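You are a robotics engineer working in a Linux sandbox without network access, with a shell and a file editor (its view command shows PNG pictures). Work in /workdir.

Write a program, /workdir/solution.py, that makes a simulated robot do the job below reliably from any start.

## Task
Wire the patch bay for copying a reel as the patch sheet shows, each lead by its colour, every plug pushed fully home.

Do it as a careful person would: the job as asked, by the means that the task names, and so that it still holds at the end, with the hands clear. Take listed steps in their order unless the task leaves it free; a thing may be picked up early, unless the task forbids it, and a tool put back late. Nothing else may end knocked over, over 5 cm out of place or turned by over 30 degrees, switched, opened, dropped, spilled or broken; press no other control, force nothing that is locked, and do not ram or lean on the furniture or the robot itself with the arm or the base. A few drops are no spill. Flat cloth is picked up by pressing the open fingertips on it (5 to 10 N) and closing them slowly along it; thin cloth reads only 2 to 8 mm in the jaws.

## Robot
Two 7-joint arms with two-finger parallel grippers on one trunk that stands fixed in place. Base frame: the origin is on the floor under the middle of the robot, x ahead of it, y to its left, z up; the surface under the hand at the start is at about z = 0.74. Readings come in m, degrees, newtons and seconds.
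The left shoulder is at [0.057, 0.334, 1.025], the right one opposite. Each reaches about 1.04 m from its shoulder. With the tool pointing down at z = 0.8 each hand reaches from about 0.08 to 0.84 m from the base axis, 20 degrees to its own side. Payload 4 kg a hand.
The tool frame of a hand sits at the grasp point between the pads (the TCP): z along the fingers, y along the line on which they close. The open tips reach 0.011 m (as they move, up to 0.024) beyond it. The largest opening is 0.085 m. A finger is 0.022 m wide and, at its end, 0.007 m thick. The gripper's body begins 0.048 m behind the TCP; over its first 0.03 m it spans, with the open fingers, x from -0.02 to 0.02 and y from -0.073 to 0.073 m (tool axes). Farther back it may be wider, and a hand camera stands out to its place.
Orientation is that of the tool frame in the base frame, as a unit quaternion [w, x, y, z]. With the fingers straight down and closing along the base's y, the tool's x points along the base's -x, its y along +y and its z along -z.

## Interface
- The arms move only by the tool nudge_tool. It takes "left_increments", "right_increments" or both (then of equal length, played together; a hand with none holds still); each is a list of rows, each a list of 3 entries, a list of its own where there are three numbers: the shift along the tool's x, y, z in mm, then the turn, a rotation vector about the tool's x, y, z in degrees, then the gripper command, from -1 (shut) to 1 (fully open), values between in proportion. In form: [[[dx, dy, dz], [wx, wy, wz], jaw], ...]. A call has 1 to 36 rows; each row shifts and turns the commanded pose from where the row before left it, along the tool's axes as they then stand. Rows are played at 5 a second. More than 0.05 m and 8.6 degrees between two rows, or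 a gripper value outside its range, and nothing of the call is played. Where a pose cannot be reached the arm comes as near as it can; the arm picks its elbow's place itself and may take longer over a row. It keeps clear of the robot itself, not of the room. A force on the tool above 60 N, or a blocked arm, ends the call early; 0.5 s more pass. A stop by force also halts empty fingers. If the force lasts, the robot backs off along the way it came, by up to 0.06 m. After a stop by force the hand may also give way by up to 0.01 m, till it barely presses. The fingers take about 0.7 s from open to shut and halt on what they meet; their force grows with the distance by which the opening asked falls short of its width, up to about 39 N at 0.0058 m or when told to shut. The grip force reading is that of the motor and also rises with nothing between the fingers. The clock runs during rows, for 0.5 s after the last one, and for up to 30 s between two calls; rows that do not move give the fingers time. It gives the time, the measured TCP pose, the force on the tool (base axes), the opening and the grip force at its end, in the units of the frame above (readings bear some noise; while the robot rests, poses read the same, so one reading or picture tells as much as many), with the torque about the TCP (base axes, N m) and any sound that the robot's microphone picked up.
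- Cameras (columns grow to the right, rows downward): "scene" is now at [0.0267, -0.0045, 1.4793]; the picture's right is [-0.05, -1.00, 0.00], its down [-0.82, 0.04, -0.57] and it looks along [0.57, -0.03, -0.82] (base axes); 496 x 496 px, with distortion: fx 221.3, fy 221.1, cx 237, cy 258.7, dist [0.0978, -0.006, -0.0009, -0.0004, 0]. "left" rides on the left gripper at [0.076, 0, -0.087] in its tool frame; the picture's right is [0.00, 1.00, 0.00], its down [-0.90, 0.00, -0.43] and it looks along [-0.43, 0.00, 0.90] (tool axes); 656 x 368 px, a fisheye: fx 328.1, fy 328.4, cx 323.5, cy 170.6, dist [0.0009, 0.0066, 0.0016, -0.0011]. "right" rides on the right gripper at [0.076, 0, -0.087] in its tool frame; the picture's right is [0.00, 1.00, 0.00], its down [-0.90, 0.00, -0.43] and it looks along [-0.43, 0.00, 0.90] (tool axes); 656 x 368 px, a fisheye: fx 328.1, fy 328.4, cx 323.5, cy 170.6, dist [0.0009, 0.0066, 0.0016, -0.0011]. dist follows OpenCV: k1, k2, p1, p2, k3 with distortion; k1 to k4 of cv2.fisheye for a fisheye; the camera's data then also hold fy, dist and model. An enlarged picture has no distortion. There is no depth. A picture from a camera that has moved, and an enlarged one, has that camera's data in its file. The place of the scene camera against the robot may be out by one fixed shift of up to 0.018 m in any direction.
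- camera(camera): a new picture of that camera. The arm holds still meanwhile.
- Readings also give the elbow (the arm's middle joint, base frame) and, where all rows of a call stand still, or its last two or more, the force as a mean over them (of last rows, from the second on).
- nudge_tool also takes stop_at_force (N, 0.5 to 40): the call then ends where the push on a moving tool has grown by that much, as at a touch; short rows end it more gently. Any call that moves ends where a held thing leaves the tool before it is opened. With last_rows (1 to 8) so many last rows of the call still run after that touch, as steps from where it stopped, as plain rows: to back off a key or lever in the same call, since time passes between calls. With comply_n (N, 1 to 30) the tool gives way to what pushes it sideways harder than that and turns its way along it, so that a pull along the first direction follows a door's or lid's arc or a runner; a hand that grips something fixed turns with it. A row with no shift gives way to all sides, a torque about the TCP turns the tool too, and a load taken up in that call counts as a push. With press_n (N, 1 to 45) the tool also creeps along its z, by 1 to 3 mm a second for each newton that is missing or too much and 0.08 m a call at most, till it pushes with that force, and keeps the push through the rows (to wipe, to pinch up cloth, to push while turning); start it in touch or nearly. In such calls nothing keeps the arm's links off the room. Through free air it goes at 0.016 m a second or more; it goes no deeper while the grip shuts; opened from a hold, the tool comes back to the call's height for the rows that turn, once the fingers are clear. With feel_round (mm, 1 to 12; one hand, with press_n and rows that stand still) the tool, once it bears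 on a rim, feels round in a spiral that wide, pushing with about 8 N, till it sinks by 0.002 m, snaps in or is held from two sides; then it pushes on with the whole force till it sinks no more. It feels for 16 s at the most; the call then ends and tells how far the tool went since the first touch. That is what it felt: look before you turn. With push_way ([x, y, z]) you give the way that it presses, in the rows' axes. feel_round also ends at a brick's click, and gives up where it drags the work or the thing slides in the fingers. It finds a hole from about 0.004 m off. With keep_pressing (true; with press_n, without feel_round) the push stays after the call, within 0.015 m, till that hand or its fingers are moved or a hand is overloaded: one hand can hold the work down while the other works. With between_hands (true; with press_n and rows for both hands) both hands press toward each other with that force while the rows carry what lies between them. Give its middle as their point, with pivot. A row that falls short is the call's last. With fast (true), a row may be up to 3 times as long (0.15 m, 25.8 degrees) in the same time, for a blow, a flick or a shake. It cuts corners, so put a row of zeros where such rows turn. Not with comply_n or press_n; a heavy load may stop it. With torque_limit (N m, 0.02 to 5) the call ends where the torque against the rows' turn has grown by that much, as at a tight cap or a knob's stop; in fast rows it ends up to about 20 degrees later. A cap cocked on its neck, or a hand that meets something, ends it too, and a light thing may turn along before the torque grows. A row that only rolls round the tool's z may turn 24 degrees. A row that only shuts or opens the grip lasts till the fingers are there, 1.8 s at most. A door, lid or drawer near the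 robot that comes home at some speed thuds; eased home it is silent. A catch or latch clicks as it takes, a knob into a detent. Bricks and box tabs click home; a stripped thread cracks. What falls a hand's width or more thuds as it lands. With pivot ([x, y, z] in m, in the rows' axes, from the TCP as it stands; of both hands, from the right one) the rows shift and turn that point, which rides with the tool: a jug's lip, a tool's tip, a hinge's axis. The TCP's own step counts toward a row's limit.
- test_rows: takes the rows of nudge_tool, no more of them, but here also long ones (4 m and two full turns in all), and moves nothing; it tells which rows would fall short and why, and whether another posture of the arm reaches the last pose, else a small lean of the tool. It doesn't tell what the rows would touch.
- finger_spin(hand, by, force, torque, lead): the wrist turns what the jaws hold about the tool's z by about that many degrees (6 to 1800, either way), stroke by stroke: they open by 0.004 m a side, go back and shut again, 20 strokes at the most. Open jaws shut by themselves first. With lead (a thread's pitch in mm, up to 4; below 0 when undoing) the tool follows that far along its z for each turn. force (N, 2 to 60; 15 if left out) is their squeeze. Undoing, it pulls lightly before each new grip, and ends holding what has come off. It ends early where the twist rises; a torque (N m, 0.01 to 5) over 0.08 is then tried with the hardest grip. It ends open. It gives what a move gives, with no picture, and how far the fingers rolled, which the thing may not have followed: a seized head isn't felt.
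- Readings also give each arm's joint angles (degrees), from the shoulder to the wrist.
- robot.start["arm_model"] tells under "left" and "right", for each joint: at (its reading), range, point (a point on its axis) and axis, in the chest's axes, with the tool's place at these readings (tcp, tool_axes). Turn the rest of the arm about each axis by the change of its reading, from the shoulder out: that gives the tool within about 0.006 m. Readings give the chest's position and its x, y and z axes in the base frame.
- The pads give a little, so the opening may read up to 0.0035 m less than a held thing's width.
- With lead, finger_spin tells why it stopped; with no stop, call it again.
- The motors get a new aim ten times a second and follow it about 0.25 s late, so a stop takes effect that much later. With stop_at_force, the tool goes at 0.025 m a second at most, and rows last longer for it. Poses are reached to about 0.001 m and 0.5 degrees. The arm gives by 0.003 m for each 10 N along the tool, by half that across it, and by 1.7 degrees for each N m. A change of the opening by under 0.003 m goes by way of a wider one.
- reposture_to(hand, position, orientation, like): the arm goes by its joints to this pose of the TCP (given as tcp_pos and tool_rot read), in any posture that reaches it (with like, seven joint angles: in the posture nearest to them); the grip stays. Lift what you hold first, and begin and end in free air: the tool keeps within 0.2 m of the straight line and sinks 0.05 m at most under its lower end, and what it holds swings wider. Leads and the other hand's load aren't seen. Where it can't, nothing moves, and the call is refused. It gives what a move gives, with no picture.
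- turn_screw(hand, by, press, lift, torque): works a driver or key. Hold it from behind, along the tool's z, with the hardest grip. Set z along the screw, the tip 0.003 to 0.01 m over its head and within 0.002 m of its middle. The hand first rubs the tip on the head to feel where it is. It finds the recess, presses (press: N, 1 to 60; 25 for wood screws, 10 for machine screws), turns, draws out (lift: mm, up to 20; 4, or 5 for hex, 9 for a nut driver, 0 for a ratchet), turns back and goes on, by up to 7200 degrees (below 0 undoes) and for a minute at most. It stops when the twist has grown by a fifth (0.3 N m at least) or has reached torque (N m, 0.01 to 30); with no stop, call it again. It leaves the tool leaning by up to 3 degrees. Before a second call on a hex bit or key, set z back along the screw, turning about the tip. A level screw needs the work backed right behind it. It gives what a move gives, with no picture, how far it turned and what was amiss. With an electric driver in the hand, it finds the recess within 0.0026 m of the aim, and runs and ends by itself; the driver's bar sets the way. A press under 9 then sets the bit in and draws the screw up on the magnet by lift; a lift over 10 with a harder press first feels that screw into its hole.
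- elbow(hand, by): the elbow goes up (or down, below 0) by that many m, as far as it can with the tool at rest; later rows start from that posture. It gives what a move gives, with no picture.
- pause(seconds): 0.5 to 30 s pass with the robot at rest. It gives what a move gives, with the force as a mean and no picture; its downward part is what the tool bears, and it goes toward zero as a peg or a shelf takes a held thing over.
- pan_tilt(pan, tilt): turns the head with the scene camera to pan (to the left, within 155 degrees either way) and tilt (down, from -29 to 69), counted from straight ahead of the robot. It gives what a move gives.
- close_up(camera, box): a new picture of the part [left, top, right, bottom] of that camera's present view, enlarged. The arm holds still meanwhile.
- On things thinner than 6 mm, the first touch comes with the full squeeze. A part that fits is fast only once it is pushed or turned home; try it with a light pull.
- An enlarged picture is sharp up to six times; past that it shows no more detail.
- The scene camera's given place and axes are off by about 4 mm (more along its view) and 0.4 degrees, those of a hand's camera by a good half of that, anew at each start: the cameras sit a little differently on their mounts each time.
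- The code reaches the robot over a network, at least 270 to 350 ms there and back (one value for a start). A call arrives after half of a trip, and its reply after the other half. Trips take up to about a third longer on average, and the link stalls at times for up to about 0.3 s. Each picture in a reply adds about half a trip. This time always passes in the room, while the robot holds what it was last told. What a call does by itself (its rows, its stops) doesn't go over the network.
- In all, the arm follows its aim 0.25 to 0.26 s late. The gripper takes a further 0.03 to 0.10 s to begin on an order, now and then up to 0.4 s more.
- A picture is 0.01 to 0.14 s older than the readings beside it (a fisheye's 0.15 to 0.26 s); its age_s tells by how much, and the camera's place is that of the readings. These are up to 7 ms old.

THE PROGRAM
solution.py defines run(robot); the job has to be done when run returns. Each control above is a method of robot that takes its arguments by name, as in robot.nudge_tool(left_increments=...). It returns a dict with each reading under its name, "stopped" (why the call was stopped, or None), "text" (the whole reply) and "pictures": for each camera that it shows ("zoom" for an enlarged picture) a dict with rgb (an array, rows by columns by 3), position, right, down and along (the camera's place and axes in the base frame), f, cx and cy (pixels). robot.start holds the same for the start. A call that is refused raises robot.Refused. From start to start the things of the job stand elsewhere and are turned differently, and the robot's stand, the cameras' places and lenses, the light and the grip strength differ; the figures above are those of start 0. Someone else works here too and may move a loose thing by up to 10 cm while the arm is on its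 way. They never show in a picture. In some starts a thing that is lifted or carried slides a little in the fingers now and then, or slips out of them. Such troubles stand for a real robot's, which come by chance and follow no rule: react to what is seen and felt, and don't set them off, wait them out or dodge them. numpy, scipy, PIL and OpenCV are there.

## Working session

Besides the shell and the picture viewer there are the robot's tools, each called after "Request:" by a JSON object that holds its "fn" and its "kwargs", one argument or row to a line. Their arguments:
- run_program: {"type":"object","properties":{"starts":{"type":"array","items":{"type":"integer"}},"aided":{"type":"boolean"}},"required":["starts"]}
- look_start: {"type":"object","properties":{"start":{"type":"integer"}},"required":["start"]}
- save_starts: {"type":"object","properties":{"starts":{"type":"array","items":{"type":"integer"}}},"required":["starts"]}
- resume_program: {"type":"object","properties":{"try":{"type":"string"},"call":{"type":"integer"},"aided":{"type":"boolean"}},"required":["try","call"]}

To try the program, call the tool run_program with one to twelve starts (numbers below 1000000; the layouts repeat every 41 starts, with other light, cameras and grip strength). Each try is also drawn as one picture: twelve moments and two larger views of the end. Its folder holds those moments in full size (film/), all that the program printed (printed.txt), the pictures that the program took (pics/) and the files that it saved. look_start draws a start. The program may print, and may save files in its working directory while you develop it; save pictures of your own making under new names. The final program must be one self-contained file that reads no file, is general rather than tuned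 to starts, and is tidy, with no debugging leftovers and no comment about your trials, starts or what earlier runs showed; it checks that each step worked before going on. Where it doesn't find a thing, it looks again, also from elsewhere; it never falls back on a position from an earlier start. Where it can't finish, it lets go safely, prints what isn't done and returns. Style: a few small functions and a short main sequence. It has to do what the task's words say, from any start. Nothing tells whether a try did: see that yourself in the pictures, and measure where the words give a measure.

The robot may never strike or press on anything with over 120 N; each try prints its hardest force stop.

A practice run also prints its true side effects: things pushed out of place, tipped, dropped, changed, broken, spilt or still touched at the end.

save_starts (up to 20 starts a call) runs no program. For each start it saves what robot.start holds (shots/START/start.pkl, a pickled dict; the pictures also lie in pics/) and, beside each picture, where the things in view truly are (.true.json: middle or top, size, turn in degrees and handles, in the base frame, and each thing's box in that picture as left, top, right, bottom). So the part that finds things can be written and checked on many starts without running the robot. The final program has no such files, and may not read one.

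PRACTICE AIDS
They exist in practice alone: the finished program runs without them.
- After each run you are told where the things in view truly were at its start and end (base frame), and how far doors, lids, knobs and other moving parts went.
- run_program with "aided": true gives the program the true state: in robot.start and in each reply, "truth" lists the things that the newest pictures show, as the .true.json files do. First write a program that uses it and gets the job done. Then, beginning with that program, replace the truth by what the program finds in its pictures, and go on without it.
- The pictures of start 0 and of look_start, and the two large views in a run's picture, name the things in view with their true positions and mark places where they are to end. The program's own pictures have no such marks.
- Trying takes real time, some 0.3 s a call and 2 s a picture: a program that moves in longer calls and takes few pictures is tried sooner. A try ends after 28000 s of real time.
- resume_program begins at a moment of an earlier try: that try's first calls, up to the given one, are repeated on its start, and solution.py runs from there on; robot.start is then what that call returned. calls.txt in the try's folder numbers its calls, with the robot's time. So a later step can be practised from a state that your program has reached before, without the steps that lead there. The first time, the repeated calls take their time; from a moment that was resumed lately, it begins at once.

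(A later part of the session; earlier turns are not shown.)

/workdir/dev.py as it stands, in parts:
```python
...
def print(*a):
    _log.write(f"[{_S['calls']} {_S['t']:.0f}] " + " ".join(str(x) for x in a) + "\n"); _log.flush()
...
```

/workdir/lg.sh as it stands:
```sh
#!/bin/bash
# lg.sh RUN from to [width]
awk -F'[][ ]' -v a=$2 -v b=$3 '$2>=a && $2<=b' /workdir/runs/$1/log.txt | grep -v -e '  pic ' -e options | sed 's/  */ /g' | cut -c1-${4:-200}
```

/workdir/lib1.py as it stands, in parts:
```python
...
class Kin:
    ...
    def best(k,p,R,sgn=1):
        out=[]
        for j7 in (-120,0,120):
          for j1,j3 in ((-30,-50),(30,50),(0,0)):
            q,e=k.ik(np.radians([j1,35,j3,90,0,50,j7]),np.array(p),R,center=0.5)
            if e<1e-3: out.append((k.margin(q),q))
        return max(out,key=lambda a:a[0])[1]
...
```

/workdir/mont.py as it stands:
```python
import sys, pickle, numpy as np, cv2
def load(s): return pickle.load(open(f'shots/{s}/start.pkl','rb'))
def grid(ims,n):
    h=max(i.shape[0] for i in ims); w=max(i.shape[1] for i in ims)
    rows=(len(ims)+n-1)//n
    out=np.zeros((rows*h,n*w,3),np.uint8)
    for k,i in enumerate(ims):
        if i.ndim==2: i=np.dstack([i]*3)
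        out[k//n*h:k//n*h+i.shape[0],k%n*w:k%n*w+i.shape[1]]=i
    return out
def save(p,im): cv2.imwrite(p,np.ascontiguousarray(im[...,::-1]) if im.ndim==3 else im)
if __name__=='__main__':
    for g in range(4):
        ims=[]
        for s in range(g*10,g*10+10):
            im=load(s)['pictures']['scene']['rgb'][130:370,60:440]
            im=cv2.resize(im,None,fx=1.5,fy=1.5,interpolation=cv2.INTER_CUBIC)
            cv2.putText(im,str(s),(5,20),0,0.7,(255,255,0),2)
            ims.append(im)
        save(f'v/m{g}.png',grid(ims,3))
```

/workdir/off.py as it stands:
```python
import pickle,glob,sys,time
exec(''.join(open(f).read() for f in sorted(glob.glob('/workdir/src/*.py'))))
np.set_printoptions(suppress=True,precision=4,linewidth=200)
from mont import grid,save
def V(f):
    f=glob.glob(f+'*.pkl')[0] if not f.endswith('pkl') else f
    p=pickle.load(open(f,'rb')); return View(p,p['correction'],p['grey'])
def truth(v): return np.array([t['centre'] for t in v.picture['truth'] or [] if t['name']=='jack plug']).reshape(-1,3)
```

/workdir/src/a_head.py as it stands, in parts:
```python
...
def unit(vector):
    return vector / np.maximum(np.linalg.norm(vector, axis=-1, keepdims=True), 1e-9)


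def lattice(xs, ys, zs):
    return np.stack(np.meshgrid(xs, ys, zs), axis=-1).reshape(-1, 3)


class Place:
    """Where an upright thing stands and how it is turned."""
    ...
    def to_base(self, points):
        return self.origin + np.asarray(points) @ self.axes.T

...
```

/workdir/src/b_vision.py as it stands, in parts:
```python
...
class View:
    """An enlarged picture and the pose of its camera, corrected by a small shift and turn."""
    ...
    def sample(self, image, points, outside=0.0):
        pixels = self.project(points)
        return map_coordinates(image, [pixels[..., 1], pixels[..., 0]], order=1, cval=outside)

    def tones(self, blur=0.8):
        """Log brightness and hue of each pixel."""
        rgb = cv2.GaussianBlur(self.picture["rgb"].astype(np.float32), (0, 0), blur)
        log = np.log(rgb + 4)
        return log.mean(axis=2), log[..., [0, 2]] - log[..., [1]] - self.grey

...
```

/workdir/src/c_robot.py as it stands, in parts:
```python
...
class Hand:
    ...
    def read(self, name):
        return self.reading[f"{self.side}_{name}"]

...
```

```bash
cd /workdir && grep -h "leant" runs/02[34]*/log.txt | cut -c1-160; for s in 1 4 10 25 27 38; do grep -h "  elbow" runs/024_start$s/log.txt | sed 's/  */ /g' | cut -c1-170 | head -4; done; grep -h "grip .* 0.026 .* d1[0-9])" runs/024*/log.txt | awk 'NR%2' | sed 's/  */ /g; s/.*grip \(.\)[a-z]* [^(]*(\(.*\)) \[[^]]*\] /\1 \2 /' | head -40
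```

```text
[540 1105]   EXTRA nudge_tool {'the left forearm leant on something, up to 14 N': ''} None
[181 411] elbow [-0.0042, -0.0864, 0.9932] [0.0162, -0.0809, 1.0975] [0.2 0.3 0.2] [ 97 79 72 110 -24 -17 -58]
[293 659] elbow [-0.0068, 0.0848, 1.0133] [0.0114, 0.0824, 1.0902] [ 0.1 -0.5 -0.3] [ 98 80 72 106 -30 -13 -52]
[412 884] elbow [0.0083, -0.0869, 1.0008] [0.0276, -0.0842, 1.0944] [-0.2 0.3 -0.5] [ 96 80 73 117 -13 -25 -69]
[264 539] elbow [0.1387, 0.0836, 1.0384] [0.159, 0.0723, 1.1006] [ 0.1 0.1 -0.1] [ 78 79 71 136 -11 -41 -71]
[474 924] elbow [0.0247, 0.093, 1.0086] [0.048, 0.0854, 1.1018] [-0.1 0.4 -0.2] [ 93 79 72 122 -11 -32 -69]
[262 572] elbow [0.1109, 0.0837, 1.0697] [0.1193, 0.0799, 1.0956] [ 0.1 -0.2 0.2] [ 83 80 74 122 -4 -40 -74]
[349 738] elbow [0.0571, 0.0913, 1.0195] [0.0759, 0.0849, 1.093] [ 0.2 -0.5 -0.3] [ 89 80 72 109 -13 -22 -67]
[435 914] elbow [0.0565, -0.0888, 1.0666] [0.0675, -0.0841, 1.0973] [-0.1 0.1 0.2] [ 90 79 68 86 78 10 -156]
[132 271] elbow [0.1176, 0.0846, 1.0775] [0.1255, 0.0797, 1.1039] [ 0.1 -0.1 0. ] [ 82 78 72 122 -6 -42 -71]
[360 743] elbow [0.0573, -0.0847, 1.075] [0.0671, -0.0821, 1.1019] [0.2 0.2 0. ] [ 90 79 68 86 77 9 -155]
[446 913] elbow [0.056, 0.0903, 1.0178] [0.0718, 0.0838, 1.0915] [ 0.1 -0.5 -0.1] [ 90 80 74 109 -8 -22 -72]
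[357 673] elbow [0.0635, -0.0878, 1.0781] [0.0705, -0.0813, 1.104] [-0.3 -0.1 -0.1] [ 90 78 67 85 77 10 -154]
[448 842] elbow [0.0527, 0.0936, 1.0032] [0.079, 0.0844, 1.1038] [-0. -0.5 -0.1] [ 89 79 71 109 -14 -23 -64]
l [ 0.6064 -0.0564 0.8106] h-5 d11 [0.0136, -0.0883, 0.9735] [ 98 96 69 105 -37 -17 -61]
r [0.607 0.0816 0.8135] h5 d11 [0.0569, 0.0878, 1.0637] [ 92 84 55 101 -62 -27 -24]
l [ 0.6061 -0.0096 0.8094] h-5 d11 [0.0263, -0.0864, 0.9732] [ 96 96 68 112 -28 -25 -71]
l [ 0.5062 -0.0567 0.8096] h-5 d11 [0.3351, 0.034, 1.15] [ 48 74 -28 112 128 102 -166]
r [0.5062 0.0796 0.8136] h5 d11 [0.3071, -0.0166, 1.1587] [ 52 72 -24 108 125 97 -166]
l [ 0.5062 -0.0098 0.8144] h-5 d11 [0.3292, 0.0355, 1.1587] [ 48 72 -22 120 128 102 -175]
r [0.507 0.1739 0.8115] h5 d11 [0.0393, 0.0769, 1.1253] [ 94 75 34 91 88 46 -165]
r [0.6571 0.0802 0.8094] h5 d12 [0.0653, 0.0905, 0.984] [ 91 95 70 96 -39 -15 -55]
l [ 0.6578 -0.0572 0.8148] h-5 d11 [0.0697, -0.0888, 0.9894] [ 90 94 69 100 -35 -19 -59]
r [0.6575 0.1747 0.8096] h5 d11 [0.0672, 0.0895, 0.9862] [ 90 95 70 77 51 12 -143]
r [ 0.6563 -0.1199 0.8114] h5 d11 [0.2111, 0.0606, 1.0598] [ 70 85 51 121 -26 -59 -55]
r [ 0.6578 -0.2603 0.8128] h5 d11 [0.4344, -0.1968, 1.1662] [ 20 70 14 129 -8 -95 -16]
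l [ 0.6547 -0.2096 0.8092] h-6 d11 [0.0817, -0.0901, 1.0027] [ 88 92 65 70 52 18 -140]
r [ 0.6569 -0.026 0.8086] h5 d11 [0.0982, 0.0876, 0.9865] [ 86 94 66 111 -24 -34 -69]
l [ 0.6561 -0.2066 0.8109] h-5 d11 [0.0884, -0.0942, 1.0128] [ 87 91 62 70 56 20 -141]
r [ 0.656 -0.069 0.8096] h5 d11 [0.1194, 0.0837, 0.9729] [ 83 96 66 116 -22 -42 -74]
r [0.6573 0.025 0.8117] h5 d11 [0.0722, 0.0862, 0.9786] [ 90 96 70 104 -27 -22 -69]
l [ 0.6564 -0.1595 0.8096] h-5 d11 [0.0608, -0.0912, 0.9749] [ 91 96 72 81 56 8 -151]
r [ 0.6563 -0.069 0.8109] h5 d11 [0.1226, 0.084, 0.9881] [ 82 94 64 116 -22 -42 -71]
r [ 0.6578 -0.2096 0.8098] h5 d11 [0.3568, -0.0538, 1.1226] [ 44 76 33 127 -18 -84 -38]
l [ 0.6559 -0.1597 0.812 ] h-5 d11 [0.0567, -0.0866, 0.9723] [ 92 97 74 81 58 7 -153]
r [0.6578 0.0248 0.8138] h5 d11 [0.0735, 0.0889, 0.9833] [ 89 95 69 104 -27 -23 -68]
r [0.6577 0.0309 0.8121] h5 d10 [0.0717, 0.0844, 0.9684] [ 90 97 70 103 -30 -22 -67]
r [ 0.656 -0.1107 0.8136] h5 d11 [0.163, 0.0753, 1.0022] [ 77 92 61 121 -22 -52 -69]
r [ 0.6579 -0.1194 0.8138] h5 d11 [0.1793, 0.0734, 1.0169] [ 74 90 59 121 -23 -55 -66]
r [ 0.657 -0.2602 0.8127] h5 d11 [0.4361, -0.2058, 1.1628] [ 19 70 13 129 -7 -96 -14]
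l [ 0.6591 -0.208 0.8172] h-5 d13 [0.0827, -0.0894, 1.0009] [ 88 92 69 71 35 15 -126]
r [ 0.6558 -0.2103 0.8111] h5 d11 [0.3726, -0.0728, 1.1371] [ 40 74 28 127 -18 -87 -32]
r [ 0.6568 -0.0696 0.8138] h5 d11 [0.1221, 0.0844, 0.9765] [ 83 96 67 117 -19 -42 -76]
l [ 0.6564 -0.1613 0.8119] h-5 d11 [0.0659, -0.0881, 0.989] [ 90 94 70 80 63 11 -155]
r [0.6565 0.0246 0.8102] h6 d10 [0.0744, 0.086, 0.9775] [ 89 96 68 104 -30 -24 -66]
r [ 0.6061 -0.1195 0.8115] h5 d11 [0.1508, 0.0819, 1.0276] [ 78 89 53 128 -29 -59 -63]
r [ 0.6073 -0.2542 0.8135] h-15 d11 [0.1622, 0.077, 0.9889] [ 77 94 59 130 -30 -42 -72]
l [ 0.6063 -0.2095 0.8103] h-5 d11 [0.0427, -0.0907, 1.0177] [ 94 90 62 76 55 21 -142]
r [ 0.6064 -0.0254 0.8115] h5 d11 [0.0462, 0.0891, 0.9834] [ 93 95 65 117 -27 -33 -71]
r [ 0.5062 -0.0671 0.81 ] h-5 d11 [0.3873, -0.0864, 1.1203] [ 38 77 -32 123 124 114 -175]
l [ 0.5076 -0.1603 0.8131] h-5 d11 [0.269, -0.0091, 1.1604] [ 59 72 -21 93 119 88 -157]
```

```bash
cd /workdir && cat > lays.py <<'E'
from off import *
import json
out={}
for s in range(40):
    st=pickle.load(open(f'shots/{s}/start.pkl','rb')); p=st['pictures']['scene']
    K=np.array([[p['f'],0,p['cx']],[0,p['fy'],p['cy']],[0,0,1]]); K2=np.array([[3*p['f'],0,744],[0,3*p['f'],744],[0,0,1]])
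    m=cv2.initUndistortRectifyMap(K,np.array(p['dist']),None,K2,(1488,1488),cv2.CV_32FC1)
    v=View(dict(p,rgb=cv2.remap(p['rgb'],*m,cv2.INTER_CUBIC),f=3*p['f'],cx=744,cy=744))
    T={}
    for k in ('scene','left','right'):
        for t in json.load(open(f'shots/{s}/pics/000_{k}.true.json'))['things']: T[(t['name'],tuple(t['centre']))]=t
    T=list(T.values()); P=np.array([t['centre'] for t in T if t['name']=='jack plug'])
    leads=[]
    for t in T:
        if t['name']=='patch lead':
            pl=[]
            for c in np.array(t['corners']):
                d=np.linalg.norm(P-c,axis=1); i=d.argmin()
                if 0.032<d[i]<0.042 and c[2]>0.745: a=unit(P[i]-c); pl.append((P[i]-0.009*a,a))
            leads.append((np.array(t['centre']),pl))
    sh=[t for t in T if t['name']=='patch sheet']
    # dark bay: best fit of a dark rectangle on the grid
    br=v.tones()[0]; best=None
    for x in np.arange(0.505,0.76,0.01):
        for y in np.arange(-0.19,0.11,0.01):
            b=Place(x,y,0.79,0)
            lab=b.to_base(lattice([-0.055,0.055],np.linspace(-0.13,0.13,20),[0])); mid=b.to_base(lattice([-0.012,0,0.012],np.linspace(-0.14,0.14,20),[0])); ends=b.to_base(lattice([-0.02,0,0.02],[-0.165,0.183],[0]))
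            sc=v.sample(br,lab).mean()+0.5*v.sample(br,ends).mean()-1.5*v.sample(br,mid).mean()
            if best is None or sc>best[0]: best=sc,x,y
    out[s]=dict(bay=best[1:],leads=leads,sheet=sh and (sh[0]['centre'],sh[0]['yaw']))
    print(s,np.round(best,3),[len(l[1]) for l in leads],sh and (np.round(np.array(sh[0]['centre'][:2])-best[1:],2),sh[0]['yaw']))
pickle.dump(out,open('lays.pkl','wb'))
E
python lays.py; grep -h " cal " runs/024*/log.txt | awk 'NR%2' | cut -c1-60 | tr '\n' ' '
```

```text
0 [ 1.316  0.555 -0.02 ] [2, 2, 2, 2, 2] (array([ 0.17, -0.28]), -102.0)
1 [1.934 0.545 0.07 ] [2, 2, 2, 2, 2] []
2 [ 1.844  0.535 -0.02 ] [2, 2, 2, 2, 2] (array([ 0.31, -0.25]), -99.0)
3 [ 1.393  0.555 -0.03 ] [2, 2, 2, 2, 2] (array([ 0.21, -0.22]), -89.0)
4 [ 1.222  0.545 -0.12 ] [2, 2, 2, 2, 2] (array([ 0.29, -0.29]), -99.0)
5 [ 2.071  0.595 -0.02 ] [2, 2, 2, 2, 2] []
6 [1.341 0.535 0.01 ] [2, 2, 2, 2, 2] (array([ 0.22, -0.25]), -91.0)
7 [ 1.292  0.515 -0.03 ] [2, 2, 2, 2, 2] []
8 [ 1.197  0.555 -0.09 ] [2, 2, 2, 2, 2] []
9 [ 2.037  0.515 -0.03 ] [2, 2, 2, 2, 2] (array([ 0.28, -0.3 ]), -94.0)
10 [ 1.478  0.755 -0.1  ] [2, 2, 2, 2, 2] (array([-0.03, -0.13]), -96.0)
11 [ 1.576  0.555 -0.03 ] [2, 2, 2, 2, 2] []
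12 [1.302 0.605 0.02 ] [2, 2, 2, 2, 2] []
13 [1.351 0.595 0.02 ] [2, 2, 2, 2, 2] (array([ 0.3 , -0.22]), -99.0)
14 [1.68  0.595 0.07 ] [2, 2, 2, 2, 0] []
15 [ 1.493  0.505 -0.03 ] [2, 2, 2, 2, 2] (array([ 0.28, -0.23]), -90.0)
16 [ 1.853  0.505 -0.03 ] [2, 2, 2, 2, 2] (array([ 0.27, -0.24]), -92.0)
17 [ 1.669  0.515 -0.11 ] [2, 2, 2, 2, 2] (array([ 0.27, -0.3 ]), -98.0)
18 [ 1.659  0.505 -0.07 ] [2, 2, 2, 2, 2] (array([ 0.29, -0.29]), -95.0)
19 [ 1.866  0.595 -0.12 ] [2, 2, 2, 2, 2] []
20 [ 1.393  0.535 -0.07 ] [2, 2, 2, 2, 2] []
21 [ 1.471  0.555 -0.07 ] [2, 2, 2, 2, 2] (array([ 0.28, -0.27]), -96.0)
22 [ 0.935  0.535 -0.09 ] [2, 2, 2, 2, 2] []
23 [1.675 0.595 0.02 ] [2, 2, 2, 2, 2] []
24 [ 1.673  0.545 -0.13 ] [2, 2, 2, 2, 2] []
25 [ 1.432  0.605 -0.07 ] [2, 2, 2, 2, 2] []
26 [ 1.361  0.515 -0.14 ] [2, 2, 2, 2, 2] []
27 [ 1.198  0.705 -0.08 ] [2, 2, 2, 2, 2] []
28 [1.183 0.545 0.07 ] [2, 2, 2, 2, 2] (array([ 0.18, -0.3 ]), -100.0)
29 [1.525 0.605 0.06 ] [2, 2, 2, 2, 2] []
30 [1.497 0.615 0.07 ] [2, 2, 2, 2, 2] []
31 [1.098 0.535 0.01 ] [2, 2, 2, 2, 2] (array([ 0.19, -0.29]), -94.0)
32 [ 1.988  0.505 -0.08 ] [2, 2, 2, 2, 2] (array([ 0.28, -0.24]), -95.0)
33 [ 1.571  0.755 -0.19 ] [2, 2, 2, 2, 2] []
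34 [ 1.465  0.755 -0.19 ] [2, 2, 2, 2, 2] []
35 [ 1.495  0.595 -0.02 ] [2, 2, 2, 2, 2] []
36 [ 1.571  0.615 -0.14 ] [2, 2, 2, 2, 2] []
37 [1.723 0.555 0.03 ] [2, 2, 2, 2, 2] (array([ 0.28, -0.24]), -91.0)
38 [ 1.947  0.585 -0.07 ] [2, 2, 2, 2, 2] (array([ 0.29, -0.22]), -92.0)
39 [ 1.511  0.595 -0.12 ] [2, 2, 2, 2, 2] []
[26 58]   cal Place([0.655  0.0586 0.79  ] -0.05) [0.001  0. [26 46]   cal Place([0.5551 0.0592 0.79  ] 0.06) [-0.0023  0 [26 54]   cal Place([0.7053 0.0594 0.79  ] 0.14) [-0.0004 -0 [26 50]   cal Place([ 0.7051 -0.1407  0.79  ] -0.11) [ 0.000 [26 52]   cal Place([ 0.7052 -0.0912  0.79  ] -0.03) [-0.002 [26 50]   cal Place([ 0.7051 -0.0911  0.79  ] -0.14) [ 0.002 [26 50]   cal Place([0.7045 0.009  0.79  ] -0.08) [ 0.0007   [26 51]   cal Place([ 0.7053 -0.1408  0.79  ] -0.15) [-0.002 [26 47]   cal Place([ 0.7061 -0.0907  0.79  ] 0.41) [-0.0009 [26 52]   cal Place([ 0.6548 -0.141   0.79  ] -0.19) [0.0008 [26 47]   cal Place([ 0.5551 -0.0908  0.79  ] -0.10) [-0.001 
```

```bash
cd /workdir && python - <<'E'
import re
s=open('lays.py').read()
s=s.replace("for x in np.arange(0.505,0.76,0.01):","mx=np.mean([l[0][0] for l in leads])+0.066\n    for x in np.arange(mx-0.03,mx+0.03,0.005):").replace("np.arange(-0.19,0.11,0.01)","np.arange(-0.17,0.09,0.005)")
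s=s.replace("    out[s]=","    raw=best; best=(best[0],0.555+0.05*round((mx*0.3+0.7*best[1]-0.555)/0.05),0.059+0.05*round((best[2]-0.063)/0.05))\n    out[s]=").replace("print(s,np.round(best,3),","print(s,np.round(best[1:],3),round(mx,3),np.round(raw,3),")
open('lays.py','w').write(s)
E
python lays.py | sed 's/\[2, 2, 2, 2, 2\]//; s/array//'
```

```text
0 [ 0.555 -0.041] 0.549 [ 1.349  0.549 -0.025]  (([ 0.17, -0.26]), -102.0)
1 [0.655 0.059] 0.657 [1.027 0.632 0.065]  []
2 [ 0.655 -0.041] 0.646 [ 1.153  0.641 -0.02 ]  (([ 0.19, -0.23]), -99.0)
3 [ 0.555 -0.041] 0.544 [ 1.42   0.554 -0.025]  (([ 0.21, -0.21]), -89.0)
4 [ 0.655 -0.141] 0.666 [ 1.232  0.651 -0.13 ]  (([ 0.18, -0.27]), -99.0)
5 [ 0.705 -0.041] 0.703 [ 1.024  0.698 -0.03 ]  []
6 [0.555 0.009] 0.559 [1.355 0.544 0.02 ]  (([ 0.2 , -0.25]), -91.0)
7 [ 0.605 -0.041] 0.585 [ 1.142  0.6   -0.035]  []
8 [ 0.555 -0.091] 0.544 [ 1.232  0.554 -0.09 ]  []
9 [ 0.505 -0.041] 0.539 [ 2.051  0.514 -0.03 ]  (([ 0.29, -0.29]), -94.0)
10 [0.555 0.059] 0.574 [1.078 0.564 0.065]  (([ 0.17, -0.29]), -96.0)
11 [ 0.655 -0.041] 0.668 [ 1.154  0.648 -0.025]  []
12 [0.705 0.009] 0.672 [0.898 0.702 0.015]  []
13 [0.705 0.009] 0.716 [1.057 0.696 0.015]  (([ 0.19, -0.21]), -99.0)
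14 [0.705 0.059] 0.661 [0.362 0.691 0.065] [2, 2, 2, 2, 0] []
15 [ 0.605 -0.041] 0.566 [ 1.248  0.596 -0.035]  (([ 0.18, -0.22]), -90.0)
16 [0.605 0.009] 0.616 [ 1.103  0.601 -0.005]  (([ 0.17, -0.28]), -92.0)
17 [ 0.605 -0.141] 0.59 [ 1.367  0.605 -0.115]  (([ 0.18, -0.27]), -98.0)
18 [ 0.605 -0.091] 0.594 [ 1.1    0.594 -0.075]  (([ 0.19, -0.26]), -95.0)
19 [ 0.705 -0.141] 0.703 [ 0.998  0.703 -0.13 ]  []
20 [ 0.655 -0.091] 0.644 [ 1.265  0.639 -0.08 ]  []
21 [ 0.655 -0.091] 0.611 [ 1.254  0.641 -0.07 ]  (([ 0.18, -0.24]), -96.0)
22 [ 0.555 -0.091] 0.542 [ 0.986  0.542 -0.09 ]  []
23 [0.705 0.009] 0.707 [1.213 0.702 0.01 ]  []
24 [ 0.655 -0.141] 0.676 [ 1.182  0.646 -0.135]  []
25 [ 0.705 -0.091] 0.694 [ 1.203  0.694 -0.07 ]  []
26 [ 0.605 -0.141] 0.632 [ 1.237  0.607 -0.135]  []
27 [ 0.705 -0.091] 0.716 [ 1.275  0.701 -0.075]  []
28 [0.555 0.059] 0.56 [1.194 0.55  0.07 ]  (([ 0.17, -0.29]), -100.0)
29 [0.755 0.059] 0.745 [0.443 0.725 0.06 ]  []
30 [0.705 0.059] 0.675 [0.909 0.705 0.065]  []
31 [0.555 0.009] 0.542 [1.122 0.532 0.01 ]  (([ 0.17, -0.29]), -94.0)
32 [ 0.605 -0.091] 0.602 [ 1.251  0.597 -0.075]  (([ 0.18, -0.22]), -95.0)
33 [ 0.755 -0.191] 0.739 [ 1.572  0.759 -0.165]  []
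34 [ 0.655 -0.091] 0.673 [ 0.991  0.648 -0.08 ]  []
35 [ 0.705 -0.041] 0.692 [ 1.204  0.697 -0.03 ]  []
36 [ 0.755 -0.141] 0.752 [ 1.013  0.722 -0.14 ]  []
37 [0.655 0.009] 0.636 [1.383 0.641 0.025]  (([ 0.18, -0.22]), -91.0)
38 [ 0.705 -0.091] 0.692 [ 1.233  0.692 -0.075]  (([ 0.17, -0.2 ]), -92.0)
39 [ 0.605 -0.141] 0.619 [ 1.52   0.594 -0.12 ]  []
```

```bash
cd /workdir && ./lg.sh 024_start8 45 92 230 | grep -v "push\|peck" | head -50; grep -h "test:" runs/024*/log.txt | sed 's/.*test: //; s/row [0-9, ]*//; s/short by.*//' | sort | uniq -c | sort -rn | head
```

```text
[45 76] > advance [yellow]
[45 76] > inspect [[ 0.3681 -0.0123 0.7475]]
[49 85] < inspect {yellow: [P([ 0.4118 -0.0024 0.7475] h-78 d-0 s0.99 e[1, 1, 1]), P([ 0.369 -0.0116 0.7475] h-78 d-0 s0.99 e[1, 1, 1])]} cpu 1.5
[51 85] test: 16 left hand would fall short: row 9, 10, 11, 12, 13, 14, 15, 16 (row 9: the arm would meet the other arm; short by 0.014 m and 0.0 d
[52 85] test: 16 left hand would fall short: row 9, 10, 11, 12, 13, 14, 15, 16 (row 9: the arm would meet the other arm; short by 0.014 m and 0.0 d
[54 85] test: 16 left hand would fall short: row 9, 10, 11, 12, 13, 14, 15, 16 (row 9: the arm would meet the other arm; short by 0.014 m and 0.0 d
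[55 85] test: 16 left hand would fall short: row 9, 10, 11, 12, 13, 14, 15, 16 (row 9: the arm would meet the other arm; short by 0.014 m and 0.0 d
[56 85] > take [left, G(P([ 0.4118 -0.0024 0.7475] h-78 d-0 s0.99 e[1, 1, 1]) open 0.022 tilt 30 along 0.0 bank 0), yellow]
[60 100] relook 0.98 [-1.0012 -1.9824 0. ] -0.45045490937633303
[65 108] grip left 0.0 0.0149 30.1 ([0.4075 0.0104 0.7616] h-78 d30) [0.0, 0.4, 1.0] [0.4081, 0.5689, 1.0043] [-33 93 -64 130 -15 -24 116]
[65 108] hold [-0.5 -0. -1. ]
[65 108] > put_down [left, yellow]
[70 126] LAY l [-187 224 450] [[-191, 201, 56], [-92, 249, -43], [-176, 123, 436]]
[72 128] LAY l [-185 227 383] [[-184, 210, -11], [-92, 249, -43], [-175, 124, 370]]
[74 133] LAY l [-187 85 203] [[-191, 182, -41], [-177, -17, 189], [-92, 249, -43]]
[77 148] grip left 0.026 0.0265 0.0 ([ 0.3738 -0.151 0.7668] h-85 d40) [-0.3, -0.4, 0.8] [0.4694, 0.3323, 1.1267] [ 1 77 -61 117 -28 -26 101]
[78 150] ! advance the yellow plug had to be moved first
[78 150] Not done: the yellow plug had to be moved first
[78 150] > scan []
[83 159] > advance [yellow]
[83 159] > inspect [[ 0.3764 -0.1676 0.7475]]
[87 167] < inspect {blue: [P([ 0.3965 -0.2429 0.7511] h121 d-32 s0.73 e[3, 1, 9]), P([ 0.4342 -0.2207 0.7475] h121 d-0 s0.72 e[2, 1, 1])], yellow: [P([ 0.3767 -0.1661 0.7475] h-54 d-0 s0.98 e[1, 1, 1])]} cpu 1.7
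[89 167] > take [left, G(P([ 0.3767 -0.1661 0.7475] h-54 d-0 s0.98 e[1, 1, 1]) open 0.022 tilt 30 along 0.0 bank 0), yellow]
      4 16 left hand would fall short: (row 9: the arm would meet the other arm; 
      1 7 right hand would fall short: (row 7: joint 6, 7 at its end (1 is at the shoulder); 
      1 3 left hand would fall short: (row 3: the arm would meet the other arm; 
```

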